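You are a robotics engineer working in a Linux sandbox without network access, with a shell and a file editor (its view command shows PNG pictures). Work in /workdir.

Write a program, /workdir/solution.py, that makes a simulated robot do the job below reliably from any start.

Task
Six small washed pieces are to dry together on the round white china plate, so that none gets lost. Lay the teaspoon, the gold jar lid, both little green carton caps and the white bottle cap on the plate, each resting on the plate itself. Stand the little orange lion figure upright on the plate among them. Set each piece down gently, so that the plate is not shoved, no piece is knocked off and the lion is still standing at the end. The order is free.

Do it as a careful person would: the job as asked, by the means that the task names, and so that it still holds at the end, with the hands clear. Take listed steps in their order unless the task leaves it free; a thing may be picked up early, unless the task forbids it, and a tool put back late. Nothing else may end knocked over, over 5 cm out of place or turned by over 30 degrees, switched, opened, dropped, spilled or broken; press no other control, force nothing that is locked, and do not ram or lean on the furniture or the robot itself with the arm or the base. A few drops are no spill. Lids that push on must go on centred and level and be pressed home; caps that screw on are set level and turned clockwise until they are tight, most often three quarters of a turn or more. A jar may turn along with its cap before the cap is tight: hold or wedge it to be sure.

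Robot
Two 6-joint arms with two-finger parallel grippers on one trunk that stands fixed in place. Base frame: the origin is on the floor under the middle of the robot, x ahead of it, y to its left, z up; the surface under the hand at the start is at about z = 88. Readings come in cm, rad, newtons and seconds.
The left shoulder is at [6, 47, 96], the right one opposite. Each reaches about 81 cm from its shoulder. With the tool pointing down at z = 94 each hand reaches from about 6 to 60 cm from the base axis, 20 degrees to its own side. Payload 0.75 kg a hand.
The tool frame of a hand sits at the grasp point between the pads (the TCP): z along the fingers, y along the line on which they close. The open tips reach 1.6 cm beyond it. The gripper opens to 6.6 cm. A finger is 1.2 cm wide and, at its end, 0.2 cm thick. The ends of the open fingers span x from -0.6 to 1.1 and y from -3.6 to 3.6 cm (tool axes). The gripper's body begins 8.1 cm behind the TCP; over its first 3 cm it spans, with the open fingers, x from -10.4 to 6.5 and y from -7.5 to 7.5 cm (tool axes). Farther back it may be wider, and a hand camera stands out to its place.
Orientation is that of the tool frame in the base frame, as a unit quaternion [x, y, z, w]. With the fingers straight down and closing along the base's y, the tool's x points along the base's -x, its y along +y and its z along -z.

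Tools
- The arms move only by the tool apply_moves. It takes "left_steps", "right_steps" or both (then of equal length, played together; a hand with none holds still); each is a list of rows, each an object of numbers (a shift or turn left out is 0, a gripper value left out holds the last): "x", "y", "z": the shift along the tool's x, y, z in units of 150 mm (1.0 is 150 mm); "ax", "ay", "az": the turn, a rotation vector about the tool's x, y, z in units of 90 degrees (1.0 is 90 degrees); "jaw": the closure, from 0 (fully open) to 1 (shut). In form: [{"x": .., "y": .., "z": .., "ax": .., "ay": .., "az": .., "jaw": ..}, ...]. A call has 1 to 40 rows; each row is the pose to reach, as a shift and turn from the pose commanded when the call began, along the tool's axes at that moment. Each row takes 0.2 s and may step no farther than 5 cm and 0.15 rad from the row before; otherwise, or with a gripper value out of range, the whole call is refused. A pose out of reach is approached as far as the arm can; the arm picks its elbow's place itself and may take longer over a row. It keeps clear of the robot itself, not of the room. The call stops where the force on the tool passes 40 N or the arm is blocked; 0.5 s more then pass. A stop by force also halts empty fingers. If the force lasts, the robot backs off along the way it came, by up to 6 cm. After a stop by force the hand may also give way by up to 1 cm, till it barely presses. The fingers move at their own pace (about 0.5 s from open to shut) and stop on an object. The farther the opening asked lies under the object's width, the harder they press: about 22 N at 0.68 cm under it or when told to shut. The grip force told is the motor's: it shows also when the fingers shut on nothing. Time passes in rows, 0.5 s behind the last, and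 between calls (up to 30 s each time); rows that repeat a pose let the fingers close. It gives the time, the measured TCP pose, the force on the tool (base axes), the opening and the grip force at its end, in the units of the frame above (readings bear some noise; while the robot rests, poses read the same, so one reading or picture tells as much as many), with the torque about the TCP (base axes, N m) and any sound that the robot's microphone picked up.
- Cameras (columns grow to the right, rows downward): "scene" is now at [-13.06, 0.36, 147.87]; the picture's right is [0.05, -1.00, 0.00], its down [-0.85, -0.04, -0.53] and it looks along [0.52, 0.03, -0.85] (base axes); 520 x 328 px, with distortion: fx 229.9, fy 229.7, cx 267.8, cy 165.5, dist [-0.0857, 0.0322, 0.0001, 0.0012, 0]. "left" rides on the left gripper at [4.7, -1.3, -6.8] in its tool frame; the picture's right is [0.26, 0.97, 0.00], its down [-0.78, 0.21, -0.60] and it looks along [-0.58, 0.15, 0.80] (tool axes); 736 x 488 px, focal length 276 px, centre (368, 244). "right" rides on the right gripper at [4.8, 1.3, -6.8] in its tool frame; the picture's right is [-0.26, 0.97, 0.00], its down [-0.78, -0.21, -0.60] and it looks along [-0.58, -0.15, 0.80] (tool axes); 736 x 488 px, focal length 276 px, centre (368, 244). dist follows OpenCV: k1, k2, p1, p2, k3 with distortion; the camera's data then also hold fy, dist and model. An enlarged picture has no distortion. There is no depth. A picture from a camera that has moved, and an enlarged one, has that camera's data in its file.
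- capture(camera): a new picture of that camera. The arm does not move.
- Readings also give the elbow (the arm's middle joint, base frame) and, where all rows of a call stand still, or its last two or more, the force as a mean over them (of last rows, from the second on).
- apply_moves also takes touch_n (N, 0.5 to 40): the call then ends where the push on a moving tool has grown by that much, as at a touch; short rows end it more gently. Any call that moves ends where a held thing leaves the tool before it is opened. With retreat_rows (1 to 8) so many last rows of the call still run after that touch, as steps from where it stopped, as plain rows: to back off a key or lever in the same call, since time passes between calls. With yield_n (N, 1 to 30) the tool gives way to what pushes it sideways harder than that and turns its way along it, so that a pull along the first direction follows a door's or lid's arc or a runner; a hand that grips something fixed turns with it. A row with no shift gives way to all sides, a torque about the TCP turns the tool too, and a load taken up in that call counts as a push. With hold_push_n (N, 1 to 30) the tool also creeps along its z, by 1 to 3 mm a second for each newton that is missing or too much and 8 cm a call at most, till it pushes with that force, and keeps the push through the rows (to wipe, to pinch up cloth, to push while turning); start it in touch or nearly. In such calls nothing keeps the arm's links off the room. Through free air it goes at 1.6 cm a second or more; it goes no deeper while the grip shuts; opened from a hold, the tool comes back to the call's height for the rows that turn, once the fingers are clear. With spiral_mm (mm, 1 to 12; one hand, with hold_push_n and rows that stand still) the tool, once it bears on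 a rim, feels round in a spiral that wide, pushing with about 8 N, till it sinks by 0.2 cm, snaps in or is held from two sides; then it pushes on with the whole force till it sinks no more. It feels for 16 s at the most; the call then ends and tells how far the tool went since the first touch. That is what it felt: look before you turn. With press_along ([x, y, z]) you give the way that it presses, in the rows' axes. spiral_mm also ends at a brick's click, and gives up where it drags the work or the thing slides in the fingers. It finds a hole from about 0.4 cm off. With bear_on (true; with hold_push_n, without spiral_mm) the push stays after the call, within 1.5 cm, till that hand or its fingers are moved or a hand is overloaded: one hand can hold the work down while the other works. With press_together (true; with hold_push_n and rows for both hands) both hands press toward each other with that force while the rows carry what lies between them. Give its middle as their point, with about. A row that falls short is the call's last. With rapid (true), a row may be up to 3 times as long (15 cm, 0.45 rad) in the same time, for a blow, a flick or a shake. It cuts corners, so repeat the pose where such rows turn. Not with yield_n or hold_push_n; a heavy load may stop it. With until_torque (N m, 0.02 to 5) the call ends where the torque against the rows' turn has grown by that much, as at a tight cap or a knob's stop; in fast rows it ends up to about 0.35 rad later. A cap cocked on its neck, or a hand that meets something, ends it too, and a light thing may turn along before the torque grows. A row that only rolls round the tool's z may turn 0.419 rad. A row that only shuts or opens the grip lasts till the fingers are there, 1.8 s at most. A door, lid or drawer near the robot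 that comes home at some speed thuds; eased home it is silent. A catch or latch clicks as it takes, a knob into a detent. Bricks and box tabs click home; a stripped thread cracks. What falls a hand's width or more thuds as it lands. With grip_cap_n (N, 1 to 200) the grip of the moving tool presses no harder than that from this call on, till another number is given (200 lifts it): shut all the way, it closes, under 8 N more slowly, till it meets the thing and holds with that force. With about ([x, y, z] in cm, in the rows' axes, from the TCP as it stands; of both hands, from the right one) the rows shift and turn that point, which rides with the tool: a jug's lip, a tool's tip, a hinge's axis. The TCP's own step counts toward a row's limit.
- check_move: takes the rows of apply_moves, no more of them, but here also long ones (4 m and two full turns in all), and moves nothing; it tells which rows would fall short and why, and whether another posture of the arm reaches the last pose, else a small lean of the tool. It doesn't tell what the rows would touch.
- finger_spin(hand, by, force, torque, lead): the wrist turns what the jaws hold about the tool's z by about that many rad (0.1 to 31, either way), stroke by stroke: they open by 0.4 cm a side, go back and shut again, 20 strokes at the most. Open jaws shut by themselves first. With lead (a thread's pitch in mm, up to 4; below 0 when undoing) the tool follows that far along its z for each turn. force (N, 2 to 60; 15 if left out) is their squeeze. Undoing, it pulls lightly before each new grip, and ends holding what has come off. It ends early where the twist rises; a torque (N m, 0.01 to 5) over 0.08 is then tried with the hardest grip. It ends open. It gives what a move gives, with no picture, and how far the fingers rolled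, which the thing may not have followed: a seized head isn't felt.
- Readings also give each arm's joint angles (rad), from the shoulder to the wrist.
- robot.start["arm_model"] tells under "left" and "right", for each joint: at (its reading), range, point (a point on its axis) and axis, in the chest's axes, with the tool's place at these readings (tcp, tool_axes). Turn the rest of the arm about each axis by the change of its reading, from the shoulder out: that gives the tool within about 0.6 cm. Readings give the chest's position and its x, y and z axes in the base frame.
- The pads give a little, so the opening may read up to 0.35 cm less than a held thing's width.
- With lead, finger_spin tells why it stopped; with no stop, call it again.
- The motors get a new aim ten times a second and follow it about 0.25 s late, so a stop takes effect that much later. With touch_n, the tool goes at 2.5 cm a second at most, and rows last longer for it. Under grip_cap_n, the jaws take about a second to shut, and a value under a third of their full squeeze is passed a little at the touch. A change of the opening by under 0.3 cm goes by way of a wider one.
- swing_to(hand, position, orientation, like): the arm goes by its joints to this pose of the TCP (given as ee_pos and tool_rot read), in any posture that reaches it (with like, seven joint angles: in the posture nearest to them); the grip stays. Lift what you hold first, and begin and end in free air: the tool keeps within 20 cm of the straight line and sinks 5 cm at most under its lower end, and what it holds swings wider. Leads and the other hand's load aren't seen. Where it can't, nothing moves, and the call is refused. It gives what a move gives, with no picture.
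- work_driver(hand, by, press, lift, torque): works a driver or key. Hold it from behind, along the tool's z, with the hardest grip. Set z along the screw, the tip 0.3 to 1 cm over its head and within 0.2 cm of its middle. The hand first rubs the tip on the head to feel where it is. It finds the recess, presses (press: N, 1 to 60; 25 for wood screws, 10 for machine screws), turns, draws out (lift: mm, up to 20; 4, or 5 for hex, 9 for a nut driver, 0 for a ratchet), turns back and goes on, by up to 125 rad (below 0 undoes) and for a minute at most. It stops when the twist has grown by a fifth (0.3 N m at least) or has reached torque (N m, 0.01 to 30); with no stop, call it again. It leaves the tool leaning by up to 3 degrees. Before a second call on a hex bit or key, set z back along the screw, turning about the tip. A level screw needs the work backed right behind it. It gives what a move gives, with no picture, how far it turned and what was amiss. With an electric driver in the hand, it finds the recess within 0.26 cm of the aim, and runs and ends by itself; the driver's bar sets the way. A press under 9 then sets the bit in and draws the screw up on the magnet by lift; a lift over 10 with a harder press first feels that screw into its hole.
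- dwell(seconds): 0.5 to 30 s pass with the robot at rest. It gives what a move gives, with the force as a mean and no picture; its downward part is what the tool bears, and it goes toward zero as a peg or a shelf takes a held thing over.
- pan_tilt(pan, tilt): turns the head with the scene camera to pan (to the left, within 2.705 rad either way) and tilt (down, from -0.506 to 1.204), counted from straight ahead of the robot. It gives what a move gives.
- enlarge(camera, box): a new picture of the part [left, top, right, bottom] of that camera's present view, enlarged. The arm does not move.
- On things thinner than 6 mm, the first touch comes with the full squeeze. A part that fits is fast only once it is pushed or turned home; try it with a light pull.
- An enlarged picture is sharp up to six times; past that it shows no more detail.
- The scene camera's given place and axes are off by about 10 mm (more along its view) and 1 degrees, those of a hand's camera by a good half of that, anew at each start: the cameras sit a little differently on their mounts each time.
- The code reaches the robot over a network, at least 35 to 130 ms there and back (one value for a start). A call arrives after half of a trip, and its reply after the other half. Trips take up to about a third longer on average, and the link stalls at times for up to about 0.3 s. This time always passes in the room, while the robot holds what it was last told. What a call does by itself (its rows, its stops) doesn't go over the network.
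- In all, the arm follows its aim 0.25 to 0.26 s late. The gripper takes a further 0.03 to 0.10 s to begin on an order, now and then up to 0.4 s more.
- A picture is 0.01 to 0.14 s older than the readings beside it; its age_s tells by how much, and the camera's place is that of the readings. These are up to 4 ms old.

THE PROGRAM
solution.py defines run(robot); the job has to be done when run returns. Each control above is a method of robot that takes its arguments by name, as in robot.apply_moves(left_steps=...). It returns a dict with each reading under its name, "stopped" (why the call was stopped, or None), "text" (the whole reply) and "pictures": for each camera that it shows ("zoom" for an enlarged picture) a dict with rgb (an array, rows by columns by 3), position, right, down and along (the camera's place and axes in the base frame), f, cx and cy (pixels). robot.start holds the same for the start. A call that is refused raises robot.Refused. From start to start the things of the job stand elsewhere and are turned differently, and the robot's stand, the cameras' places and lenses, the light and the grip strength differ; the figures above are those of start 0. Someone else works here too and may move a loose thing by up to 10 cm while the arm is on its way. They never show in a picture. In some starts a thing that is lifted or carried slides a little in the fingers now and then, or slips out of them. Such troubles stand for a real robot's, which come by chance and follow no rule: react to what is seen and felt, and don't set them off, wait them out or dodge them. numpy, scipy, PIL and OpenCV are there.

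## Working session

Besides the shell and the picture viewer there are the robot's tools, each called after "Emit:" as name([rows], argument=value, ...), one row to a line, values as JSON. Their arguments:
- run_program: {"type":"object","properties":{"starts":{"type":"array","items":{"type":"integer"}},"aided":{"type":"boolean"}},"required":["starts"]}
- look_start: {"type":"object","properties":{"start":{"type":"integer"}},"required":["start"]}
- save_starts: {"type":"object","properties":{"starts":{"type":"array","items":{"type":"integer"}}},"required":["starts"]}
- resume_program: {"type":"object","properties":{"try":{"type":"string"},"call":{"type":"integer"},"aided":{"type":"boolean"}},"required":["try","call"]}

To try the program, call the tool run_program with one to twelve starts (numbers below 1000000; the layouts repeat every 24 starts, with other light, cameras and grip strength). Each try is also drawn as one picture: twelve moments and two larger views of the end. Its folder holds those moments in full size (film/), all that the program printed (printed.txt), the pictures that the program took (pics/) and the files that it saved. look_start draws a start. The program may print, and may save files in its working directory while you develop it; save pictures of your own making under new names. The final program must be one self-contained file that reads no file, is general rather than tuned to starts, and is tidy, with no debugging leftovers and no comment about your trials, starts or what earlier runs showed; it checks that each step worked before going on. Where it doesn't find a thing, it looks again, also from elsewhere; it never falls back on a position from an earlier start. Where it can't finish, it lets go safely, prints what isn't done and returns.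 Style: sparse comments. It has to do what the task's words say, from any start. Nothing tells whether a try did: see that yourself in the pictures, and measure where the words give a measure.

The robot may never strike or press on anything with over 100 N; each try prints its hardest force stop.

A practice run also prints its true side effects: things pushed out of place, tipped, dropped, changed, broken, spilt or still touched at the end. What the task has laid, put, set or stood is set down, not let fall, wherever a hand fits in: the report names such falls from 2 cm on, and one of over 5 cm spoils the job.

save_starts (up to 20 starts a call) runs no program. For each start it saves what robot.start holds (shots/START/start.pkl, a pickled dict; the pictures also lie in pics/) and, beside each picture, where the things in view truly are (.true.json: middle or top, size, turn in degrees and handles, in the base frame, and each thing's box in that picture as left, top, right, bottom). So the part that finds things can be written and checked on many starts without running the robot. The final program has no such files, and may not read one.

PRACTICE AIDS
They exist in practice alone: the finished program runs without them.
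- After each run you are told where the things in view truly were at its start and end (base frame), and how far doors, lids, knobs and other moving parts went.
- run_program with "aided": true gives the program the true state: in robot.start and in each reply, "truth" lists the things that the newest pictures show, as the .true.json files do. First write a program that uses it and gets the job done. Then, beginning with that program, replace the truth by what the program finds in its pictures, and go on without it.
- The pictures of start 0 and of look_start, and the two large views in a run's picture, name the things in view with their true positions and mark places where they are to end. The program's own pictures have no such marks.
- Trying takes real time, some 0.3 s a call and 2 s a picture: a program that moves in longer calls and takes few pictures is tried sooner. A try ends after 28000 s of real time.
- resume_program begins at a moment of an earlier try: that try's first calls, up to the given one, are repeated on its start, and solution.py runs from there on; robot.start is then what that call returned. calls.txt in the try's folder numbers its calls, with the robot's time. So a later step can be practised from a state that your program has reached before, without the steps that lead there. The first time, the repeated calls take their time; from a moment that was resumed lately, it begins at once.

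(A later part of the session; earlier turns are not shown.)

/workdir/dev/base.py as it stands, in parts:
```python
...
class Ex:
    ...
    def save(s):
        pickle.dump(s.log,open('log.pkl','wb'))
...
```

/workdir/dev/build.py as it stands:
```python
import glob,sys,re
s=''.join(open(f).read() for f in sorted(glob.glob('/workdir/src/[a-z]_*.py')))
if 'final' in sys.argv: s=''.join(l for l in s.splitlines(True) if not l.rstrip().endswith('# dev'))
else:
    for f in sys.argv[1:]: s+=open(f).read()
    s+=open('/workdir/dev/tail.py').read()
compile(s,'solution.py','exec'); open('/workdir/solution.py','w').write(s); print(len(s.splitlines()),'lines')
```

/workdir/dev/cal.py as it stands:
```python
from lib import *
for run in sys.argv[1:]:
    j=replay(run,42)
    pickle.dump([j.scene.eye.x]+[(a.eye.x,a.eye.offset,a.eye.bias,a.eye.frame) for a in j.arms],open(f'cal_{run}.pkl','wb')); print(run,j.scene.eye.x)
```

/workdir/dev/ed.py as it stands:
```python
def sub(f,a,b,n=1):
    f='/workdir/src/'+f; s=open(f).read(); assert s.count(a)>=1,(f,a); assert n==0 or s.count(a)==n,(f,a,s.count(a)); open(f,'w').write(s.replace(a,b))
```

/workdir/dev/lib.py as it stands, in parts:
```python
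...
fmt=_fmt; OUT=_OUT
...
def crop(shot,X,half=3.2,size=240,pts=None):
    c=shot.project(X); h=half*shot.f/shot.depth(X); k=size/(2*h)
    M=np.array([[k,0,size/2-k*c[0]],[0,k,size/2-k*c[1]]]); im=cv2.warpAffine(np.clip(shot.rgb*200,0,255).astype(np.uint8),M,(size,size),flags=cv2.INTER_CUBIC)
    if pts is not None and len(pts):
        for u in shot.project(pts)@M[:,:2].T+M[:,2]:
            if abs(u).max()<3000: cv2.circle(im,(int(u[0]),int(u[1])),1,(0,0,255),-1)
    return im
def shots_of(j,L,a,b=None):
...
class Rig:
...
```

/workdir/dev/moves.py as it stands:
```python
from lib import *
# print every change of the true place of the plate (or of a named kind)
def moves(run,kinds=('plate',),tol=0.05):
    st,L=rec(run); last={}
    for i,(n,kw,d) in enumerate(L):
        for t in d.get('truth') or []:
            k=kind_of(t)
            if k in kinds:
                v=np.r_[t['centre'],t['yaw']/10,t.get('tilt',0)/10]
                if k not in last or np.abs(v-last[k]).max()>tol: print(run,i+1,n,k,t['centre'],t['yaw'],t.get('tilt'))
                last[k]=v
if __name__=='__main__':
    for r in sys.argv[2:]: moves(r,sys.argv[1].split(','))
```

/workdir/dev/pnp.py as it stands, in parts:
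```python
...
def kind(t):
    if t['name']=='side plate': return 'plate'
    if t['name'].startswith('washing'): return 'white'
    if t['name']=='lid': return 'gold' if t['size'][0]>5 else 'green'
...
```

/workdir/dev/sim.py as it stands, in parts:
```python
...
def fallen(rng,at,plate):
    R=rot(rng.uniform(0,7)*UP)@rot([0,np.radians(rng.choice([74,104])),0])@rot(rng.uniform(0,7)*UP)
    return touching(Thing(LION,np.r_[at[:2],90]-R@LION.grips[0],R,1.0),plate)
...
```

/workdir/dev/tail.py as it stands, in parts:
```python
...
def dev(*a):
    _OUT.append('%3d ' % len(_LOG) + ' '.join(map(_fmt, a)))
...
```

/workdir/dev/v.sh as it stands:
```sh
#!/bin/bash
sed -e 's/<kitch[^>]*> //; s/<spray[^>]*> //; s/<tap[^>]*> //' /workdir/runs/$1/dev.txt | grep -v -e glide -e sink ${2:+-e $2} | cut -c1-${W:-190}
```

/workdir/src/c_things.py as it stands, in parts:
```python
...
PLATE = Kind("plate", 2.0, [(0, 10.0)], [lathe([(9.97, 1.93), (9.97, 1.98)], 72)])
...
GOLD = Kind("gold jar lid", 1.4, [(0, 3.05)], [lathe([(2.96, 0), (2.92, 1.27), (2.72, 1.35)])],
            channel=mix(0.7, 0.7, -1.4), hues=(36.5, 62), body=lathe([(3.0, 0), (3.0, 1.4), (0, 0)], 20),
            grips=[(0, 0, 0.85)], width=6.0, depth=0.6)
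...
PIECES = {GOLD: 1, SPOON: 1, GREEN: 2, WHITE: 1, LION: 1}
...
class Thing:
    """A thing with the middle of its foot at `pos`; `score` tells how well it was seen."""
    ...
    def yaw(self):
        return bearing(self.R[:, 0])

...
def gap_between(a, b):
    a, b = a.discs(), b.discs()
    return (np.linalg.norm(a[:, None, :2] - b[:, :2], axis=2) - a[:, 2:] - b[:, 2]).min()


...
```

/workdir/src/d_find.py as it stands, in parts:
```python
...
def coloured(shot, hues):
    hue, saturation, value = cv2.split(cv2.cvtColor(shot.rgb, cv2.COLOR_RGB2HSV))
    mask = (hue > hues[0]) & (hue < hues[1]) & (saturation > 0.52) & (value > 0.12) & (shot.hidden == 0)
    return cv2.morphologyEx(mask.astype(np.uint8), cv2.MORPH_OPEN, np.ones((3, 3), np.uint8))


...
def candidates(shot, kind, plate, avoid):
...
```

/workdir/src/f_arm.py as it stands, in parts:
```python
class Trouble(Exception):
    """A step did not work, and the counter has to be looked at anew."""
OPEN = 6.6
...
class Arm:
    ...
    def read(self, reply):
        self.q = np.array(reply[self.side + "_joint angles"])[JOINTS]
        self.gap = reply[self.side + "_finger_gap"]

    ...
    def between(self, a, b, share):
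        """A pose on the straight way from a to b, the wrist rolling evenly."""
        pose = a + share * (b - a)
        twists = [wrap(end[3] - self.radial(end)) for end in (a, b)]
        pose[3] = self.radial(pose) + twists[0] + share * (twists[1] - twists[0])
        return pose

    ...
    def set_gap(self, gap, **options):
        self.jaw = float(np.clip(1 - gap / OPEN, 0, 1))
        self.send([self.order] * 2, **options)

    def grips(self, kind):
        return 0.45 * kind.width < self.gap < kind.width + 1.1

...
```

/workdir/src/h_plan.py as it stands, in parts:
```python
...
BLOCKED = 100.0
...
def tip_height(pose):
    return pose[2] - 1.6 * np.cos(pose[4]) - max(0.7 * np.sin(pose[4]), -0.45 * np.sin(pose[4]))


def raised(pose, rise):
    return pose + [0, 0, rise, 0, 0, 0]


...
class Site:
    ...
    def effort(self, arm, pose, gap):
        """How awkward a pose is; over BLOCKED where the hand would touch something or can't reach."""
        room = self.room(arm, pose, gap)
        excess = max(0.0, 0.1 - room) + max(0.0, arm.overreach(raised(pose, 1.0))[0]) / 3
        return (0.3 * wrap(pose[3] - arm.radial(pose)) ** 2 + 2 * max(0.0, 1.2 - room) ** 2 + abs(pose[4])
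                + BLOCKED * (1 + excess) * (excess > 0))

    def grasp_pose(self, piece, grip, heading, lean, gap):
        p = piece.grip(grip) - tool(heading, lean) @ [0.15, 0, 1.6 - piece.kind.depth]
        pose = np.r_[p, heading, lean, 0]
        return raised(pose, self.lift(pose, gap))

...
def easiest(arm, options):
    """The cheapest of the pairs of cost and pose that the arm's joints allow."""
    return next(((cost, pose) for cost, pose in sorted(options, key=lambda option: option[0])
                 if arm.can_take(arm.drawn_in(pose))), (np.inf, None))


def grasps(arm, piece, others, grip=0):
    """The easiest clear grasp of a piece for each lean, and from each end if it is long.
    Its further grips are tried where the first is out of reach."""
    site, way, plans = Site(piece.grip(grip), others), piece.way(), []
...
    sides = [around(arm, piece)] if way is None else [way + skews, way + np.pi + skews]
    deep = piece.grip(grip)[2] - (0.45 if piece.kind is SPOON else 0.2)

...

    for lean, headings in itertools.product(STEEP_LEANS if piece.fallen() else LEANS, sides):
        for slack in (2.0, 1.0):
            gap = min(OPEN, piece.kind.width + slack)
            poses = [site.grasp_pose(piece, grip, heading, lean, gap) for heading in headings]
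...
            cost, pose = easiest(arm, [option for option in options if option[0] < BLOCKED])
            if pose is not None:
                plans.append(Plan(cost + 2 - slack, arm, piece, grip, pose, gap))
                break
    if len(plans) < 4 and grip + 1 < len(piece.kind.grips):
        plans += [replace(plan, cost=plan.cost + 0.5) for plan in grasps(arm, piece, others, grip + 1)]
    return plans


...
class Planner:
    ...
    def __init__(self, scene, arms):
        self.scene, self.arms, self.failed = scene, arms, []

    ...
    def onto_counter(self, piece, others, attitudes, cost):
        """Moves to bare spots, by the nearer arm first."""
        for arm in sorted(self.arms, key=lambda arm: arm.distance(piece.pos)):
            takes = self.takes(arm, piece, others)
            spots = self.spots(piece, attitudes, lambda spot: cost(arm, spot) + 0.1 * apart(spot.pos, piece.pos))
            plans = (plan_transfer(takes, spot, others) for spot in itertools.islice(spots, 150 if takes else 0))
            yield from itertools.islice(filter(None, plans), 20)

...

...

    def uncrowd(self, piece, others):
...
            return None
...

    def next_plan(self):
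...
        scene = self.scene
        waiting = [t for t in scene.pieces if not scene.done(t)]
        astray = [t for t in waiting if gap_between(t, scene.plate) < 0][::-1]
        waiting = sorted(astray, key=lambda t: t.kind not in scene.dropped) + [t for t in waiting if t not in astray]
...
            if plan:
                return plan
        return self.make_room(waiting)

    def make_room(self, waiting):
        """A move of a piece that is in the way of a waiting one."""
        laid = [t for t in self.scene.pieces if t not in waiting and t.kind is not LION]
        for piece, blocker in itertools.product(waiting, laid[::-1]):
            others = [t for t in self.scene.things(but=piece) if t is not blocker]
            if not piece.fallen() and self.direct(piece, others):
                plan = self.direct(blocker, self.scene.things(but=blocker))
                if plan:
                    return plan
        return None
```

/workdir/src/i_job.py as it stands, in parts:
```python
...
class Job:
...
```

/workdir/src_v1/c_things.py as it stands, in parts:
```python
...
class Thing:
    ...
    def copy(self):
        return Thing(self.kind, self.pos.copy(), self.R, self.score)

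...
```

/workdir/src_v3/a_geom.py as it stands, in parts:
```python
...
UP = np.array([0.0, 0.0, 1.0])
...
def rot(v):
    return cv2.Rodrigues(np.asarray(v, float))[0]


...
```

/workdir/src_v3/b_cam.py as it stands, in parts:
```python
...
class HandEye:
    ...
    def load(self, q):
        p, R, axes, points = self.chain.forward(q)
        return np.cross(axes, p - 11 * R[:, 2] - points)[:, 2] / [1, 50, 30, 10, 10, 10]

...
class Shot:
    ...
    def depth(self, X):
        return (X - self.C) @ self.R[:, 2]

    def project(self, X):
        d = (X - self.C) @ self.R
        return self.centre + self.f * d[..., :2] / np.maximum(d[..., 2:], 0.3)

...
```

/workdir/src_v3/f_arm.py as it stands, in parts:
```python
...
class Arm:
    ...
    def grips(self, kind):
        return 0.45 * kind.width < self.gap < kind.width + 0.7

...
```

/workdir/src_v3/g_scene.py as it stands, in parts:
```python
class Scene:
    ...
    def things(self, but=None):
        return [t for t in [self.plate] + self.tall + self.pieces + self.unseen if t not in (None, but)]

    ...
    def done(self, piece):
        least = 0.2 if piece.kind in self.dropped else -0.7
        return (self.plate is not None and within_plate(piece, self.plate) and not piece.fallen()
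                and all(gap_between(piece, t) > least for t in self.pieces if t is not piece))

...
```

```bash
cd /workdir/dev; export OMP_NUM_THREADS=1 OPENBLAS_NUM_THREADS=1; python - <<'E'
from ed import sub
s=open('/workdir/src/h_plan.py').read()
a=s.index('    def uncrowd(');b=s.index('    def make_room(')
s=s[:a]+'''    def onward(self, piece, others):
        first, second = (self.stand_up, self.turn_round) if piece.fallen() else (self.direct, self.relay)
        return first(piece, others) or second(piece, others)

    def uncrowd(self, piece, others):
        """A move that takes a neighbour off the plate, where that lets the fingers get at a piece."""
        near = [t for t in others if t.kind in PIECES and self.scene.done(t) and gap_between(t, piece) < 2.5]
        if not near or not self.onward(piece, [t for t in others if t not in near]):
            return None
        moves = (self.onto_counter(t, self.scene.things(but=t), [rot(t.yaw() * UP)], lambda arm, spot: 0)
                 for t in sorted(near, key=lambda t: gap_between(t, piece)))
        return next(itertools.chain.from_iterable(moves), None)

    def next_plan(self):
        """Pieces that lie amiss on the plate come first, and those that keep failing last."""
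        scene = self.scene
        waiting = [t for t in scene.pieces if not scene.done(t)]
        astray = [t for t in waiting if gap_between(t, scene.plate) < 0][::-1]
        waiting = sorted(astray, key=lambda t: t.kind not in scene.dropped) + [t for t in waiting if t not in astray]
        for piece in sorted(waiting, key=lambda t: sum(plan.piece.kind is t.kind for plan in self.failed) // 3):
            plan = self.onward(piece, scene.things(but=piece)) or self.uncrowd(piece, scene.things(but=piece))
            if plan:
                return plan
        return self.make_room(waiting)

'''+s[b:]
open('/workdir/src/h_plan.py','w').write(s)
sub('h_plan.py','skews = np.array([0, -0.3, 0.3, -0.6, 0.6] if piece.fallen() else [0.0])','skews = np.arange(-5, 5) * np.pi / 10 if piece.fallen() else np.zeros(1)')
sub('h_plan.py','''        for slack in (2.0, 1.0):
            gap = min(OPEN, piece.kind.width + slack)
            poses = [site.grasp_pose(piece, grip, heading, lean, gap) for heading in headings]
            options = [(site.effort(arm, pose, gap) + (0 if way is None else 20 * abs(np.sin(pose[3] - way))), pose)
                       for pose in poses if tip_height(pose) < deep]
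            cost, pose = easiest(arm, [option for option in options if option[0] < BLOCKED])
''','''        for slack in (2.0, 1.0):
            gap = min(OPEN, piece.kind.width + slack)
            poses = [site.grasp_pose(piece, grip, heading, lean, gap) for heading in headings]
            options = [(site.effort(arm, pose, gap) + 20 * skew(pose), pose) for pose in poses
                       if tip_height(pose) < deep and skew(pose) < 0.35 * slack ** 2 + 0.3]
            cost, pose = easiest(arm, [option for option in options if option[0] < BLOCKED])
''')
sub('h_plan.py','''    for lean, headings in itertools.product(STEEP''','''
    def skew(pose):
        return 0.0 if way is None else abs(np.sin(pose[3] - way))

    for lean, headings in itertools.product(STEEP''')
sub('h_plan.py','skew(pose) < 0.35 * slack ** 2 + 0.3]','(slack > 1 or skew(pose) < 0.6)]')
sub('f_arm.py','self.gap < kind.width + 0.7','self.gap < kind.width + 1.1')
E
sed -n '/^def grasps/,/^def levelling/p' ../src/h_plan.py
timeout 500 python sim.py fallplate 4 12 > /tmp/o1 2>&1 & (timeout 400 python sim.py fallplate 12 15; python sim.py fallplate 22 23; python sim.py fall 17 18;python sim.py fall 4 5) > /tmp/o2 2>&1;  wait; cat /tmp/o1 /tmp/o2
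```

```text
def grasps(arm, piece, others, grip=0):
    """The easiest clear grasp of a piece for each lean, and from each end if it is long.
    Its further grips are tried where the first is out of reach."""
    site, way, plans = Site(piece.grip(grip), others), piece.way(), []
    skews = np.arange(-5, 5) * np.pi / 10 if piece.fallen() else np.zeros(1)
    sides = [around(arm, piece)] if way is None else [way + skews, way + np.pi + skews]
    deep = piece.grip(grip)[2] - (0.45 if piece.kind is SPOON else 0.2)

    def skew(pose):
        return 0.0 if way is None else abs(np.sin(pose[3] - way))

    for lean, headings in itertools.product(STEEP_LEANS if piece.fallen() else LEANS, sides):
        for slack in (2.0, 1.0):
            gap = min(OPEN, piece.kind.width + slack)
            poses = [site.grasp_pose(piece, grip, heading, lean, gap) for heading in headings]
            options = [(site.effort(arm, pose, gap) + 20 * skew(pose), pose) for pose in poses
                       if tip_height(pose) < deep and (slack > 1 or skew(pose) < 0.6)]
            cost, pose = easiest(arm, [option for option in options if option[0] < BLOCKED])
            if pose is not None:
                plans.append(Plan(cost + 2 - slack, arm, piece, grip, pose, gap))
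                break
    if len(plans) < 4 and grip + 1 < len(piece.kind.grips):
        plans += [replace(plan, cost=plan.cost + 0.5) for plan in grasps(arm, piece, others, grip + 1)]
    return plans


def levelling(held, goal):
4 <lion 29.67,3.59,90.77 yaw149 tilt104 s1.00> Lwhi*:0.15 Lgre*:0.30 Llio*:0.00 Lgre:0.00 Lwhi:0.00 Llio*:-0.75 (11) Llio:0.00  q5 0.30 room 0.10   10s
5 <lion 44.43,1.00,90.77 yaw-51 tilt104 s1.00> Ltea*:0.50 Llio*:0.50 Ltea:0.30 Llio*:-0.75 (11) Llio:0.40  q5 0.31 room 0.12   8s
6 <lion 46.22,0.12,89.58 yaw154 tilt74 s1.00> Rwhi*:0.40 Rwhi:0.30 Rwhi*:0.30 Rwhi:0.30 Rwhi*:0.30 Rwhi:0.30 Rwhi*:0.30 Rwhi:0.30 Rwhi*:0.30 Rwhi:0.30 Rwhi*:0.30 Rwhi:0.30 Rwhi*:0.30 Rwhi:0.30 Rwhi*:0.30 Rwhi:0.30 Rwhi*:0.30 Rwhi:0.30 Rwhi*:0.30 Rwhi:0.30 Rwhi*:0.30 Rwhi:0.30 UNDONE ['lion'] q5 0.40 room -0.20  (['bring', 'carry'], [-1.5, 0.6, 1.1], [2.3, 92.2]) 114s
7 <lion 51.67,0.89,90.81 yaw-51 tilt104 s1.00> Llio*:0.72 Llio*:0.88 (11) Llio:0.65  q5 0.21 room 0.19   4s
8 <lion 53.58,3.39,89.68 yaw4 tilt74 s1.00> Llio*:0.72 Llio:0.40  q5 0.58 room 0.53   2s
9 <lion 44.12,7.43,90.76 yaw21 tilt104 s1.00> Llio*:0.30 Llio*:-0.75 (11) Llio:0.15  q5 0.31 room 0.40   4s
10 <lion 51.53,4.63,89.57 yaw52 tilt74 s1.00> Lwhi*:0.50 Rlio*:0.88 Lwhi:0.30 Rlio*:0.72 Llio:0.58  q5 0.25 room 0.18   9s
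11 <lion 58.53,8.05,90.79 yaw130 tilt104 s1.00> Llio*:0.72 Llio*:0.88 (9) Llio:0.58  q5 0.26 room 0.19   4s
12 <lion 48.05,2.60,90.80 yaw27 tilt104 s1.00> Llio*:0.30 Llio*:0.88 (11) Llio:0.30  q5 0.22 room 0.11   7s
13 <lion 51.46,5.43,90.79 yaw-144 tilt104 s1.00> Lwhi*:0.58 Lgre*:0.50 Rgol*:0.65 Rtea*:0.58 Llio*:0.50 Rgol:0.50 Ltea:0.50 Lgre:0.50 Lwhi:0.30 Llio*:-0.75 (11) Llio:0.50  q5 0.28 room 0.02   24s
14 <lion 41.85,5.28,90.76 yaw-47 tilt104 s1.00> Ltea*:0.00 Llio*:0.88 (9) Ltea:0.00 Llio:0.00  q5 1.07 room 0.06   4s
22 <lion 43.07,-8.30,89.59 yaw-129 tilt74 s1.00> Rlio*:0.30 Rlio*:-0.60 Rlio:0.15  q5 0.36 room 0.15   7s
17 <lion 62.67,13.95,90.16 yaw-69 tilt104 s1.00>  UNDONE ['lion'] q5 9.00 room 9.00   2s
4 <lion 47.02,21.78,90.15 yaw149 tilt104 s1.00> Llio*:0.00 Llio*:-0.75 (11) Llio:0.00  q5 0.30 room 0.41   7s
```

```bash
cd /workdir/dev; export OMP_NUM_THREADS=1 OPENBLAS_NUM_THREADS=1; python - <<'E'
from ed import sub
sub('h_plan.py','self.scene, self.arms, self.failed = scene, arms, []','self.scene, self.arms, self.failed, self.evictions = scene, arms, [], 0')
sub('h_plan.py','''        if not near or not self.onward(piece, [t for t in others if t not in near]):
            return None
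''','''        if not near or self.evictions > 4 or not self.onward(piece, [t for t in others if t not in near]):
            return None
        self.evictions += 1
''')
E
cat > x_drop.py <<'E'


_carry, _dropped = Job.carry, set()
def _drop_carry(self, arm, pose):
    seed = int(abs(self.robot.start["left_ee_pos"][0] * 1e3 + self.robot.start["right_ee_pos"][1] * 1e5))
    k = list(PIECES).index(arm.held.kind)
    rng = np.random.default_rng([seed, k])
    plain = abs(self.robot.start["truth"][0]["centre"][0] - 0) < 0 or any(t["name"].startswith("lion") and abs(t["centre"][0] - 53.8) < 0.05 and abs(t["centre"][1] - 27.4) < 0.05 for t in self.robot.start["truth"])
    if k in _dropped or plain or rng.random() > 0.7:
        return _carry(self, arm, pose)
    _dropped.add(k)
    glide, count, share = arm.glide, [], rng.uniform(0.45, 1.0)
    def cut(*poses, pace=2.5):
        count.append(1)
        if len(count) == 1:
            return glide(*poses, pace=pace)
        glide(*poses[:-1], arm.between(([arm.pose] + list(poses))[-2], poses[-1], share), pace=pace)
        arm.set_gap(min(OPEN, arm.gap + 1.5))
        arm.glide = glide
        glide(raised(arm.pose, 1.5))
        dev('DROPPED', arm.held.kind.name, share)
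        raise Trouble("test drop")
    arm.glide = cut
    try:
        _carry(self, arm, pose)
    finally:
        arm.glide = glide
Job.carry = _drop_carry
E
python build.py x_drop.py; python - <<'E'
import pickle
st,L=pickle.load(open('/workdir/runs/013_start20/log.pkl','rb')); print([(t['name'],t['centre']) for t in st['truth']])
E
```

```text
1826 lines
[('teaspoon', [36.8, -24.3, 88.7]), ('side plate', [39.9, 0.1, 89.0]), ('lid', [50.0, -17.0, 88.7]), ('lid', [39.0, 21.0, 88.5]), ('lid', [40.0, -15.0, 88.5]), ('washing-up liquid cap', [30.0, 17.0, 88.9]), ('lion straw topper', [53.8, 27.4, 90.0]), ('top linen unit drawer', [42.1, 9.1, 77.2]), ('spray bottle trigger', [65.0, -13.3, 110.5]), ('spray bottle', [65.0, -17.0, 101.5]), ('kitchen roll', [65.0, 31.0, 99.5]), ('heater power button', [45.4, -26.3, 144.0])]
```

Emit:
run_program(starts=[20,24,25,28,31,33], aided=true)

```text
start 20: the program ran to its end; ended at 307 s after 187 calls; force stops 0; side effects: none; picture: runs/014_start20/film.png
truly, at the start (base frame, cm): teaspoon middle [36.8, -24.3, 88.7], turned -124.0 degrees; side plate middle [39.9, 0.1, 89.0], turned 174.0 degrees; lid middle [50.0, -17.0, 88.7], turned -90.0 degrees; lid middle [39.0, 21.0, 88.5], turned -90.0 degrees; lid middle [40.0, -15.0, 88.5], turned -90.0 degrees; washing-up liquid cap middle [30.0, 17.0, 88.9], turned -90.0 degrees; lion straw topper middle [53.8, 27.4, 90.0], turned 101.0 degrees; top linen unit drawer middle [42.1, 9.1, 77.2], slid to 0.0 (shut 0.0, open 38.5); spray bottle trigger middle [65.0, -13.3, 110.5], turned to -0.0 degrees (shut 0.0, open 20.0); spray bottle middle [65.0, -17.0, 101.5], turned -90.0 degrees; kitchen roll middle [65.0, 31.0, 99.5], turned -90.0 degrees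; heater power button middle [45.4, -26.3, 144.0], slid to -0.0 (shut 0.0, open 0.4)
truly, at the end (base frame, cm): teaspoon middle [36.5, 2.2, 89.7], turned -126.0 degrees; side plate middle [39.9, 0.1, 89.0], turned 174.0 degrees; lid middle [38.6, -4.9, 89.7], turned -54.0 degrees; lid middle [45.3, 0.6, 89.2], turned -84.0 degrees; lid middle [44.3, -3.3, 89.2], turned -102.0 degrees; washing-up liquid cap middle [43.3, 5.1, 89.8], turned -35.0 degrees; lion straw topper middle [40.6, 1.1, 90.6], turned 53.0 degrees; kitchen roll middle [65.0, 31.0, 99.5], turned -90.0 degrees; pure water lever middle [64.0, -47.8, 93.0], turned to 0.0 degrees (shut 0.0, open 80.0)
truly, parts that move: top linen unit drawer slides from 0 (shut) to 385 (open) mm: 0 at the start, 0 to 0 on the way, 0 at the end; spray bottle trigger turns from 0 (shut) to 20 (open) degrees: -0 at the start, -0 to -0 on the way, -0 at the end; heater power button slides from 0 (shut) to 4 (open) mm: -0 at the start, -0 to -0 on the way, -0 at the end; heater temperature dial turns from -45 (shut) to 45 (open) degrees: 0 at the start, 0 to 0 on the way, 0 at the end; pure water lever turns from 0 (shut) to 80 (open) degrees: 0 at the start, 0 to 0 on the way, 0 at the end; second linen unit drawer slides from 0 (shut) to 385 (open) mm: 0 at the start, 0 to 0 on the way, 0 at the end; filtered water lever turns from 0 (shut) to 80 (open) degrees: 0 at the start, 0 to 0 on the way, 0 at the end
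All six pieces are on the plate, and the lion stands.
calls 187 cpu 22

start 24: the program ran to its end; ended at 385 s after 222 calls; force stops 0; side effects: none; picture: runs/014_start24/film.png
truly, at the start (base frame, cm): teaspoon middle [28.8, -32.9, 88.7], turned -41.0 degrees; side plate middle [42.0, -6.0, 89.0], turned -171.0 degrees; lid middle [50.0, -22.0, 88.7], turned -90.0 degrees; lid middle [39.0, 16.0, 88.5], turned -90.0 degrees; lid middle [40.0, -20.0, 88.5], turned -90.0 degrees; washing-up liquid cap middle [30.0, 12.0, 88.9], turned -90.0 degrees; lion straw topper middle [57.4, 3.8, 90.0], turned 34.0 degrees; top linen unit drawer middle [42.1, 4.1, 77.2], slid to 0.0 (shut 0.0, open 38.5); spray bottle trigger middle [65.0, -18.3, 110.5], turned to -0.0 degrees (shut 0.0, open 20.0); spray bottle middle [65.0, -22.0, 101.5], turned -90.0 degrees; kitchen roll middle [65.0, 26.0, 99.5], turned -90.0 degrees
truly, at the end (base frame, cm): teaspoon middle [42.9, -4.2, 89.3], turned -11.0 degrees; side plate middle [42.1, -6.2, 89.0], turned -171.0 degrees; lid middle [44.0, -9.3, 89.3], turned -171.0 degrees; lid middle [45.6, -0.2, 89.5], turned -136.0 degrees; lid middle [35.2, -5.7, 89.5], turned -127.0 degrees; washing-up liquid cap middle [41.2, -0.6, 89.7], turned -88.0 degrees; lion straw topper middle [38.4, -8.1, 90.6], turned 84.0 degrees
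truly, parts that move: top linen unit drawer slides from 0 (shut) to 385 (open) mm: 0 at the start, 0 to 0 on the way, 0 at the end; spray bottle trigger turns from 0 (shut) to 20 (open) degrees: -0 at the start, -0 to -0 on the way, -0 at the end; second linen unit drawer slides from 0 (shut) to 385 (open) mm: 0 at the start, 0 to 0 on the way, 0 at the end; pure water lever turns from 0 (shut) to 80 (open) degrees: 0 at the start, 0 to 0 on the way, 0 at the end; filtered water lever turns from 0 (shut) to 80 (open) degrees: 0 at the start, 0 to 0 on the way, 0 at the end
test drop
the gold jar lid has left the fingers
test drop
test drop
test drop
test drop
All six pieces are on the plate, and the lion stands.
calls 222 cpu 25

start 25: the program ran to its end; ended at 347 s after 202 calls; force stops 0; side effects: none; picture: runs/014_start25/film.png
truly, at the start (base frame, cm): teaspoon middle [29.0, -21.9, 88.7], turned -100.0 degrees; side plate middle [40.8, 0.6, 89.0], turned -94.0 degrees; lid middle [50.0, -17.0, 88.7], turned -90.0 degrees; lid middle [39.0, 21.0, 88.5], turned -90.0 degrees; lid middle [40.0, -15.0, 88.5], turned -90.0 degrees; washing-up liquid cap middle [30.0, 17.0, 88.9], turned -90.0 degrees; lion straw topper middle [58.7, 11.2, 90.0], turned -115.0 degrees; top linen unit drawer middle [42.1, 9.1, 77.2], slid to 0.0 (shut 0.0, open 38.5); spray bottle trigger middle [65.0, -13.3, 110.5], turned to -0.0 degrees (shut 0.0, open 20.0); spray bottle middle [65.0, -17.0, 101.5], turned -90.0 degrees; kitchen roll middle [65.0, 31.0, 99.5], turned -90.0 degrees; heater power button middle [45.4, -26.3, 144.0], slid to -0.0 (shut 0.0, open 0.4)
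truly, at the end (base frame, cm): teaspoon middle [36.6, -1.1, 89.6], turned -84.0 degrees; side plate middle [40.8, 0.6, 89.0], turned -94.0 degrees; lid middle [42.3, -4.2, 89.6], turned -66.0 degrees; lid middle [39.9, 1.5, 89.2], turned -54.0 degrees; lid middle [39.1, 5.7, 89.2], turned -92.0 degrees; washing-up liquid cap middle [43.6, 6.3, 89.8], turned -156.0 degrees; lion straw topper middle [44.7, 1.4, 90.6], turned 118.0 degrees; kitchen roll middle [65.0, 31.0, 99.5], turned -90.0 degrees; pure water lever middle [64.0, -47.8, 93.0], turned to 0.0 degrees (shut 0.0, open 80.0)
truly, parts that move: top linen unit drawer slides from 0 (shut) to 385 (open) mm: 0 at the start, 0 to 0 on the way, 0 at the end; spray bottle trigger turns from 0 (shut) to 20 (open) degrees: -0 at the start, -0 to -0 on the way, -0 at the end; heater power button slides from 0 (shut) to 4 (open) mm: -0 at the start, -0 to -0 on the way, -0 at the end; heater temperature dial turns from -45 (shut) to 45 (open) degrees: 0 at the start, 0 to 0 on the way, 0 at the end; pure water lever turns from 0 (shut) to 80 (open) degrees: 0 at the start, 0 to 0 on the way, 0 at the end; second linen unit drawer slides from 0 (shut) to 385 (open) mm: 0 at the start, 0 to 0 on the way, 0 at the end; filtered water lever turns from 0 (shut) to 80 (open) degrees: 0 at the start, 0 to 0 on the way, 0 at the end
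test drop
test drop
test drop
All six pieces are on the plate, and the lion stands.
calls 202 cpu 24

start 28: the program ran to its end; ended at 359 s after 208 calls; force stops 0; side effects: none; picture: runs/014_start28/film.png
truly, at the start (base frame, cm): teaspoon middle [32.1, -22.8, 88.7], turned -110.0 degrees; side plate middle [32.3, 2.0, 89.0], turned -170.0 degrees; lid middle [50.0, -17.0, 88.7], turned -90.0 degrees; lid middle [39.0, 21.0, 88.5], turned -90.0 degrees; lid middle [40.0, -15.0, 88.5], turned -90.0 degrees; washing-up liquid cap middle [30.0, 17.0, 88.9], turned -90.0 degrees; lion straw topper middle [57.9, 21.9, 90.0], turned -163.0 degrees; top linen unit drawer middle [42.1, 9.1, 77.2], slid to 0.0 (shut 0.0, open 38.5); spray bottle middle [65.0, -17.0, 101.5], turned -90.0 degrees; heater power button middle [45.4, -26.3, 144.0], slid to -0.0 (shut 0.0, open 0.4); kitchen roll middle [65.0, 31.0, 99.5], turned -90.0 degrees
truly, at the end (base frame, cm): teaspoon middle [28.5, -0.3, 89.7], turned -61.0 degrees; side plate middle [32.3, 2.0, 89.0], turned -170.0 degrees; lid middle [36.3, -2.0, 89.8], turned -155.0 degrees; lid middle [38.0, 3.5, 89.4], turned 168.0 degrees; lid middle [31.4, 1.7, 89.2], turned -122.0 degrees; washing-up liquid cap middle [28.7, 5.9, 89.5], turned -49.0 degrees; lion straw topper middle [33.9, 5.6, 90.6], turned -138.0 degrees; heater temperature dial middle [44.8, -41.5, 143.0], turned to 0.0 degrees (shut -45.0, open 45.0); kitchen roll middle [65.0, 31.0, 99.5], turned -90.0 degrees
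truly, parts that move: top linen unit drawer slides from 0 (shut) to 385 (open) mm: 0 at the start, 0 to 0 on the way, 0 at the end; heater power button slides from 0 (shut) to 4 (open) mm: -0 at the start, -0 to -0 on the way, -0 at the end; heater temperature dial turns from -45 (shut) to 45 (open) degrees: 0 at the start, 0 to 0 on the way, 0 at the end; pure water lever turns from 0 (shut) to 80 (open) degrees: 0 at the start, 0 to 0 on the way, 0 at the end; spray bottle trigger turns from 0 (shut) to 20 (open) degrees: -0 at the start, -0 to -0 on the way, -0 at the end; second linen unit drawer slides from 0 (shut) to 385 (open) mm: 0 at the start, 0 to 0 on the way, 0 at the end; filtered water lever turns from 0 (shut) to 80 (open) degrees: 0 at the start, 0 to 0 on the way, 0 at the end
test drop
test drop
All six pieces are on the plate, and the lion stands.
calls 208 cpu 19

start 31: the program ran to its end; ended at 358 s after 209 calls; force stops 0; side effects: none; picture: runs/014_start31/film.png
truly, at the start (base frame, cm): teaspoon middle [33.9, -30.6, 88.7], turned 20.0 degrees; side plate middle [49.9, 0.7, 89.0], turned 14.0 degrees; lid middle [50.0, -22.0, 88.7], turned -90.0 degrees; lid middle [39.0, 16.0, 88.5], turned -90.0 degrees; lid middle [40.0, -20.0, 88.5], turned -90.0 degrees; washing-up liquid cap middle [30.0, 12.0, 88.9], turned -90.0 degrees; lion straw topper middle [38.6, 22.3, 90.0], turned 29.0 degrees; top linen unit drawer middle [42.1, 4.1, 77.2], slid to 0.0 (shut 0.0, open 38.5); spray bottle trigger middle [65.0, -18.3, 110.5], turned to -0.0 degrees (shut 0.0, open 20.0); spray bottle middle [65.0, -22.0, 101.5], turned -90.0 degrees; kitchen roll middle [65.0, 26.0, 99.5], turned -90.0 degrees
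truly, at the end (base frame, cm): teaspoon middle [48.8, -0.5, 89.6], turned 45.0 degrees; side plate middle [49.9, 0.7, 89.0], turned 13.0 degrees; lid middle [53.0, -3.2, 89.6], turned -42.0 degrees; lid middle [55.0, 5.1, 89.5], turned -112.0 degrees; lid middle [43.9, -0.6, 89.4], turned -113.0 degrees; washing-up liquid cap middle [50.0, 6.8, 89.8], turned -112.0 degrees; lion straw topper middle [46.6, 3.1, 90.6], turned 95.0 degrees; kitchen roll middle [65.0, 26.0, 99.5], turned -90.0 degrees
truly, parts that move: top linen unit drawer slides from 0 (shut) to 385 (open) mm: 0 at the start, 0 to 0 on the way, 0 at the end; spray bottle trigger turns from 0 (shut) to 20 (open) degrees: -0 at the start, -0 to -0 on the way, -0 at the end; second linen unit drawer slides from 0 (shut) to 385 (open) mm: 0 at the start, 0 to 0 on the way, 0 at the end; pure water lever turns from 0 (shut) to 80 (open) degrees: 0 at the start, 0 to 0 on the way, 0 at the end; filtered water lever turns from 0 (shut) to 80 (open) degrees: 0 at the start, 0 to 0 on the way, 0 at the end
test drop
All six pieces are on the plate, and the lion stands.
calls 209 cpu 22

start 33: the program ran to its end; ended at 936 s after 439 calls; force stops 0; side effects: none; picture: runs/014_start33/film.png
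truly, at the start (base frame, cm): teaspoon middle [38.7, -20.8, 88.7], turned 158.0 degrees; side plate middle [40.7, 5.2, 89.0], turned 99.0 degrees; lid middle [50.0, -12.0, 88.7], turned -90.0 degrees; lid middle [39.0, 26.0, 88.5], turned -90.0 degrees; lid middle [40.0, -10.0, 88.5], turned -90.0 degrees; washing-up liquid cap middle [30.0, 22.0, 88.9], turned -90.0 degrees; lion straw topper middle [37.3, 34.7, 90.0], turned -29.0 degrees; kitchen roll middle [65.0, 36.0, 99.5], turned -90.0 degrees; top linen unit drawer middle [42.1, 14.1, 77.2], slid to 0.0 (shut 0.0, open 38.5); spray bottle trigger middle [65.0, -8.3, 110.5], turned to -0.0 degrees (shut 0.0, open 20.0); spray bottle middle [65.0, -12.0, 101.5], turned -90.0 degrees; heater power button middle [45.4, -21.3, 144.0], slid to -0.0 (shut 0.0, open 0.4)
truly, at the end (base frame, cm): teaspoon middle [36.9, 7.5, 89.7], turned -122.0 degrees; side plate middle [40.7, 5.2, 89.0], turned 99.0 degrees; lid middle [44.1, -4.4, 90.3], turned -83.0 degrees; lid middle [45.9, 6.6, 89.2], turned -13.0 degrees; lid middle [38.9, 4.7, 89.2], turned -80.0 degrees; washing-up liquid cap middle [38.0, -0.9, 89.9], turned 149.0 degrees; lion straw topper middle [41.5, 8.5, 90.6], turned -80.0 degrees; kitchen roll middle [65.0, 36.0, 99.5], turned -90.0 degrees; pure water lever middle [64.0, -42.8, 93.0], turned to 0.0 degrees (shut 0.0, open 80.0); pink hand towel middle [26.5, -58.5, 72.3], its own corners [[24.6, -48.9, 59.8], [25.4, -68.4, 59.8], [27.6, -67.9, 65.1], [27.7, -48.6, 65.2]], 8% lying open; filtered water lever middle [64.0, -50.4, 93.0], turned to 0.0 degrees (shut 0.0, open 80.0)
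truly, parts that move: top linen unit drawer slides from 0 (shut) to 385 (open) mm: 0 at the start, 0 to 0 on the way, 0 at the end; spray bottle trigger turns from 0 (shut) to 20 (open) degrees: -0 at the start, -0 to -0 on the way, -0 at the end; heater power button slides from 0 (shut) to 4 (open) mm: -0 at the start, -0 to -0 on the way, -0 at the end; heater temperature dial turns from -45 (shut) to 45 (open) degrees: 0 at the start, 0 to 0 on the way, 0 at the end; filtered water lever turns from 0 (shut) to 80 (open) degrees: 0 at the start, 0 to 0 on the way, 0 at the end; tap spout turns from -35 (shut) to 75 (open) degrees: 0 at the start, 0 to 0 on the way, 0 at the end; pure water lever turns from 0 (shut) to 80 (open) degrees: 0 at the start, 0 to 0 on the way, 0 at the end; second linen unit drawer slides from 0 (shut) to 385 (open) mm: 0 at the start, 0 to 0 on the way, 0 at the end
test drop
the teaspoon is not where it was
test drop
test drop
test drop
Not done: gold jar lid, white bottle cap
calls 439 cpu 80
```

```bash
cd /workdir/dev; export OMP_NUM_THREADS=1 OPENBLAS_NUM_THREADS=1; W=175 ./v.sh 014_start33 seen | grep -e plan -e DROP -e trouble -e inspect -e ' put' | cut -c1-175; python moves.py gold,plate 014_start33 | tail -12
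```

```text
 42 plan right <gold 50.33,-12.30,88.00 yaw0 tilt0 s0.96> -> <gold 40.23,-0.16,89.33 yaw-112 tilt0 s0.00> twist 0.00 lean 0.30 gap 6.6 cost 0.60
 53 DROPPED gold jar lid 0.58
 53 trouble test drop
 79 plan right <teasp 38.92,-21.03,88.00 yaw158 tilt0 s1.00> -> <teasp 44.00,0.95,89.46 yaw-146 tilt0 s0.00> twist -1.06 lean 0.40 gap 2.5 cost 1.16
 83 trouble the teaspoon is not where it was
108 plan right <teasp 45.25,-23.36,88.00 yaw158 tilt0 s1.00> -> <teasp 36.89,7.68,89.45 yaw-121 tilt0 s0.00> twist -0.93 lean 0.40 gap 2.5 cost 1.06
123 put 0.08 [ 0.06  0.01 -0.18] <teasp 36.81,7.68,89.63 yaw-121 tilt0 s0.00> <plate 41.07,5.01,88.00 yaw0 tilt0 s0.71>
150 plan left <green 39.51,25.82,88.00 yaw0 tilt0 s1.00> -> <green 39.47,4.92,88.62 yaw52 tilt0 s0.00> twist 0.00 lean 0.00 gap 4.6 cost 0.11
161 DROPPED green carton cap 0.60
161 trouble test drop
187 plan left <green 39.46,13.21,89.80 yaw8 tilt1 s1.00> -> <green 46.36,6.38,88.78 yaw-14 tilt0 s0.00> twist -0.60 lean 0.15 gap 4.6 cost 0.68
204 put -0.24 [0.07 0.   0.14] <green 46.26,6.37,88.81 yaw77 tilt0 s0.00> <plate 41.07,5.02,88.00 yaw0 tilt0 s0.82>
231 plan right <green 40.30,-10.23,88.00 yaw0 tilt0 s1.00> -> <green 39.26,4.49,88.62 yaw1 tilt0 s0.00> twist 0.00 lean 0.30 gap 4.6 cost 2.66
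248 put -0.13 [0.04 0.07 0.03] <green 39.21,4.40,88.83 yaw10 tilt0 s0.00> <plate 41.08,5.01,88.00 yaw0 tilt0 s0.71>
275 plan left <white 30.47,21.90,88.00 yaw-0 tilt0 s1.00> -> <white 37.95,0.13,89.06 yaw30 tilt0 s0.00> twist 0.00 lean 0.15 gap 5.4 cost 0.79
286 DROPPED white bottle cap 0.84
286 trouble test drop
312 plan left <lion 37.86,34.49,88.00 yaw-30 tilt0 s1.00> -> <lion 42.11,8.28,88.62 yaw-40 tilt0 s0.00> twist 0.00 lean 0.00 gap 5.4 cost 0.47
323 DROPPED lion 0.50
323 trouble test drop
349 plan left <lion 40.12,21.45,88.01 yaw-53 tilt0 s1.00> -> <lion 42.03,8.37,88.62 yaw30 tilt0 s0.00> twist 0.00 lean 0.00 gap 5.4 cost 0.40
366 put 0.07 [0.11 0.08 0.03] <lion 41.89,8.28,88.59 yaw-82 tilt0 s0.00> <plate 41.07,5.01,88.00 yaw0 tilt0 s0.68>
014_start33 1 swing_to plate [40.7, 5.2, 89.0] 99.0 0
014_start33 1 swing_to gold [50.0, -12.0, 88.7] -90.0 0
014_start33 50 apply_moves gold [49.9, -12.0, 92.1] -90.0 0
014_start33 51 apply_moves gold [44.1, -5.1, 91.9] -81.0 0
014_start33 52 apply_moves gold [44.0, -4.6, 90.3] -84.0 34
014_start33 117 apply_moves gold [44.1, -4.4, 90.3] -83.0 36
014_start33 195 apply_moves gold [44.1, -4.4, 90.3] -83.0 35
```

View /workdir/runs/014_start33/film.png

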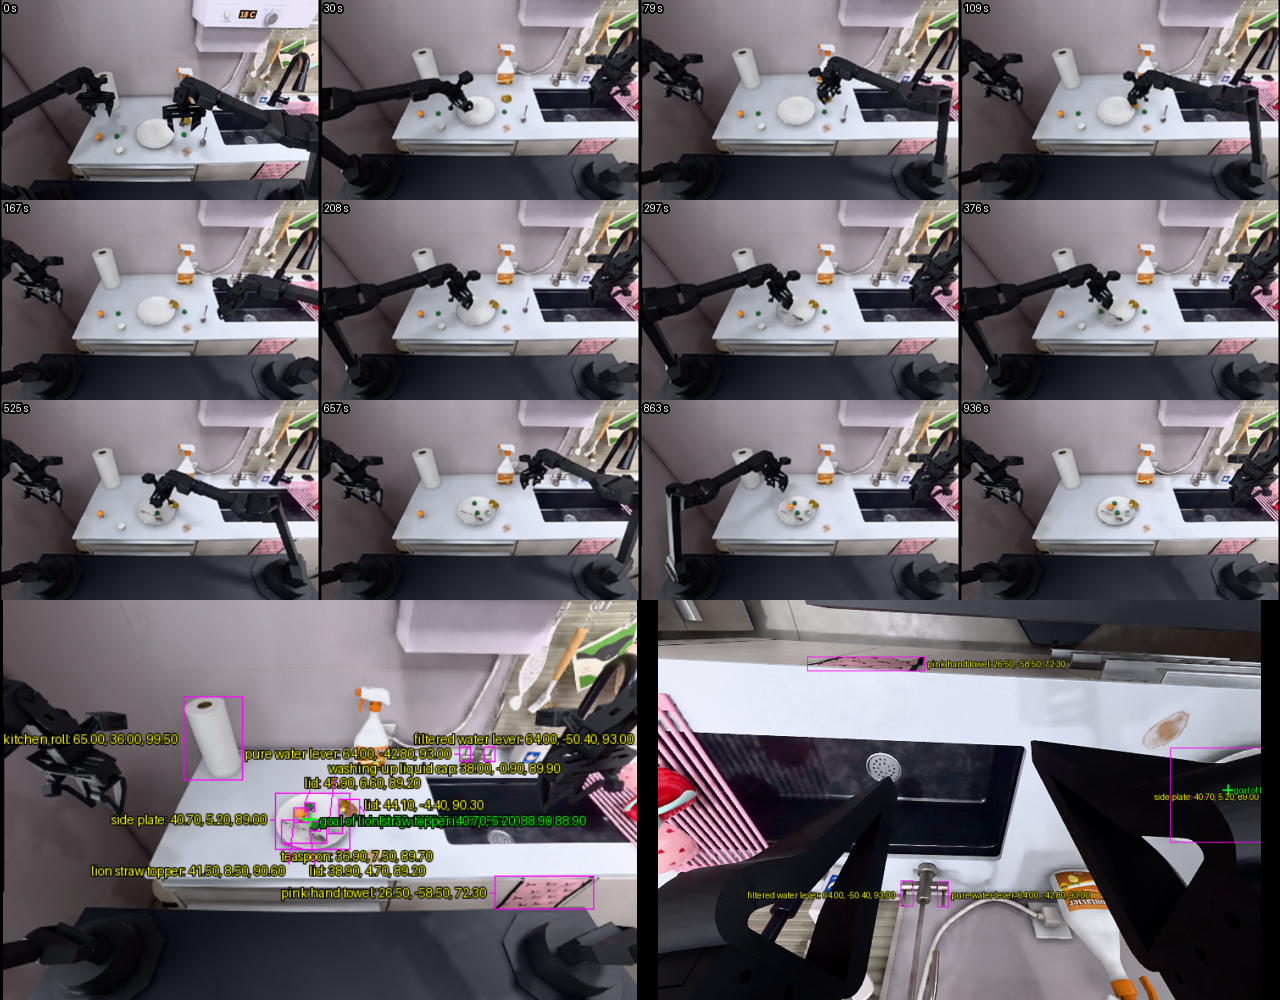

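```bash
cd /workdir/dev; export OMP_NUM_THREADS=1 OPENBLAS_NUM_THREADS=1; W=420 ./v.sh 014_start33 | grep seen | tail -2; for r in 24 25 28 31; do echo $r; ./v.sh 014_start$r seen | grep -A3 DROP | grep -v -e trouble -e sight -e '^--' | cut -c1-125; done; python cal.py 014_start33 | tail -1; cat > t59.py <<'E'
from lib import *
from PIL import Image
j=Rig('014_start33'); S=shots_of(j,j.L,370,395); ims=[]
X=np.array([42.5,-2.5,90.3])
for i,s in S:
    uv=s.project(X)
    if (uv>20).all() and (uv<s.size-20).all() and s.depth(X)>0:
        import copy; z=copy.copy(s); z.rgb=np.dstack([coloured(s,GOLD.hues)]*3).astype(np.float32)
        ims.append(np.vstack([crop(s,X,8,300),crop(z,X,8,300)])); print(i,[fmt(t) for t in candidates(s,GOLD,Thing(PLATE,np.array([41.07,5.01,88])),[])])
Image.fromarray(np.hstack(ims[:5])).save('/tmp/a.png')
E
python t59.py
```

```text
436 seen <plate 41.09,5.01,88.00 yaw0 tilt0 s1.00> <teasp 36.68,7.43,89.14 yaw-118 tilt30 s0.89> <green 39.28,4.49,88.62 yaw10 tilt0 s1.00> <green 46.28,6.38,88.69 yaw77 tilt3 s0.82> <lion 41.89,8.29,88.62 yaw-79 tilt0 s1.00> <gold 45.04,-4.13,88.00 yaw0 tilt0 s0.00> <white 36.78,3.60,88.63 yaw-24 tilt0 s0.00>
438 seen <plate 41.09,5.01,88.00 yaw0 tilt0 s1.00> <teasp 36.85,7.51,89.15 yaw-121 tilt32 s0.94> <green 39.28,4.49,88.62 yaw10 tilt0 s1.00> <green 46.28,6.38,88.69 yaw77 tilt3 s0.82> <lion 41.89,8.29,88.62 yaw-79 tilt0 s1.00> <gold 45.04,-4.13,88.00 yaw0 tilt0 s0.00> <white 36.78,3.60,88.63 yaw-24 tilt0 s0.00>
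24
 53 DROPPED gold jar lid 0.69
 60 plan right <gold 47.52,-12.55,89.57 yaw2 tilt13 s0.92> -> <gold 46.58,-9.54,89.31 yaw34 tilt0 s0.00> twist 0.00 lean 0.15
 87 DROPPED teaspoon 0.97
 94 plan left <green 39.68,16.08,88.00 yaw0 tilt0 s1.00> -> <green 48.03,-0.79,89.51 yaw-34 tilt0 s0.00> twist 0.00 lean 0.58
105 DROPPED green carton cap 0.89
112 plan right <green 40.87,-20.02,88.00 yaw0 tilt0 s1.00> -> <green 35.39,-5.69,89.53 yaw-41 tilt0 s0.00> twist 0.30 lean 0.
147 DROPPED white bottle cap 0.52
154 plan left <white 36.41,5.62,88.02 yaw1 tilt1 s1.00> -> <white 41.80,-0.13,89.18 yaw30 tilt0 s0.00> twist 0.00 lean 0.30 g
187 DROPPED lion 0.90
194 plan right <lion 40.82,-7.34,88.63 yaw31 tilt0 s1.00> -> <lion 39.17,-8.28,88.62 yaw-7 tilt0 s0.00> twist -1.80 lean 0.00
25
 53 DROPPED gold jar lid 0.61
 60 plan right <teasp 28.77,-21.91,88.00 yaw-100 tilt0 s0.95> -> <teasp 35.69,0.74,89.37 yaw-91 tilt0 s0.00> twist 0.57 lean 
 71 DROPPED teaspoon 0.90
 78 plan left <green 38.58,21.14,88.00 yaw0 tilt0 s1.00> -> <green 39.19,1.60,88.62 yaw-41 tilt0 s0.00> twist 0.00 lean 0.30 
161 DROPPED lion 0.51
172 inspect <lion 53.77,7.17,88.49 yaw-113 tilt58 s0.96> <lion 51.26,6.40,88.00 yaw-129 tilt0 s0.92>
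173 plan left <lion 51.26,6.40,88.00 yaw-129 tilt0 s0.96> -> <lion 44.44,1.64,88.62 yaw-5 tilt0 s0.00> twist 0.90 lean 0.50 g
28
 53 DROPPED gold jar lid 0.98
 60 plan right <teasp 32.44,-22.68,88.00 yaw-109 tilt0 s1.00> -> <teasp 28.39,4.17,89.37 yaw-117 tilt0 s0.00> twist 0.49 lean
 71 DROPPED teaspoon 0.59
 78 plan left <teasp 27.79,-1.63,89.22 yaw-112 tilt5 s0.83> -> <teasp 28.45,-0.51,89.44 yaw-58 tilt0 s0.00> twist -0.81 lean 
31
175 DROPPED lion 0.47
182 plan left <lion 42.74,13.44,88.01 yaw46 tilt0 s1.00> -> <lion 47.05,3.29,88.62 yaw10 tilt0 s0.00> twist 0.00 lean 0.50 ga
014_start33 [ 0.   -0.    0.01 -0.49 -0.29  2.11]
371 ['<gold 45.88,-4.69,88.00 yaw0 tilt0 s0.43>']
373 ['<gold 45.84,-4.66,88.00 yaw-0 tilt0 s0.29>']
376 ['<gold 45.13,-3.95,88.00 yaw0 tilt0 s0.42>']
379 ['<gold 46.17,-6.70,88.00 yaw-0 tilt0 s0.12>']
381 ['<gold 45.50,-6.39,88.00 yaw-0 tilt0 s0.11>']
383 []
387 []
392 ['<gold 43.90,-5.01,89.74 yaw1 tilt13 s0.23>']
394 ['<gold 45.98,-4.77,88.00 yaw0 tilt0 s0.48>']
```

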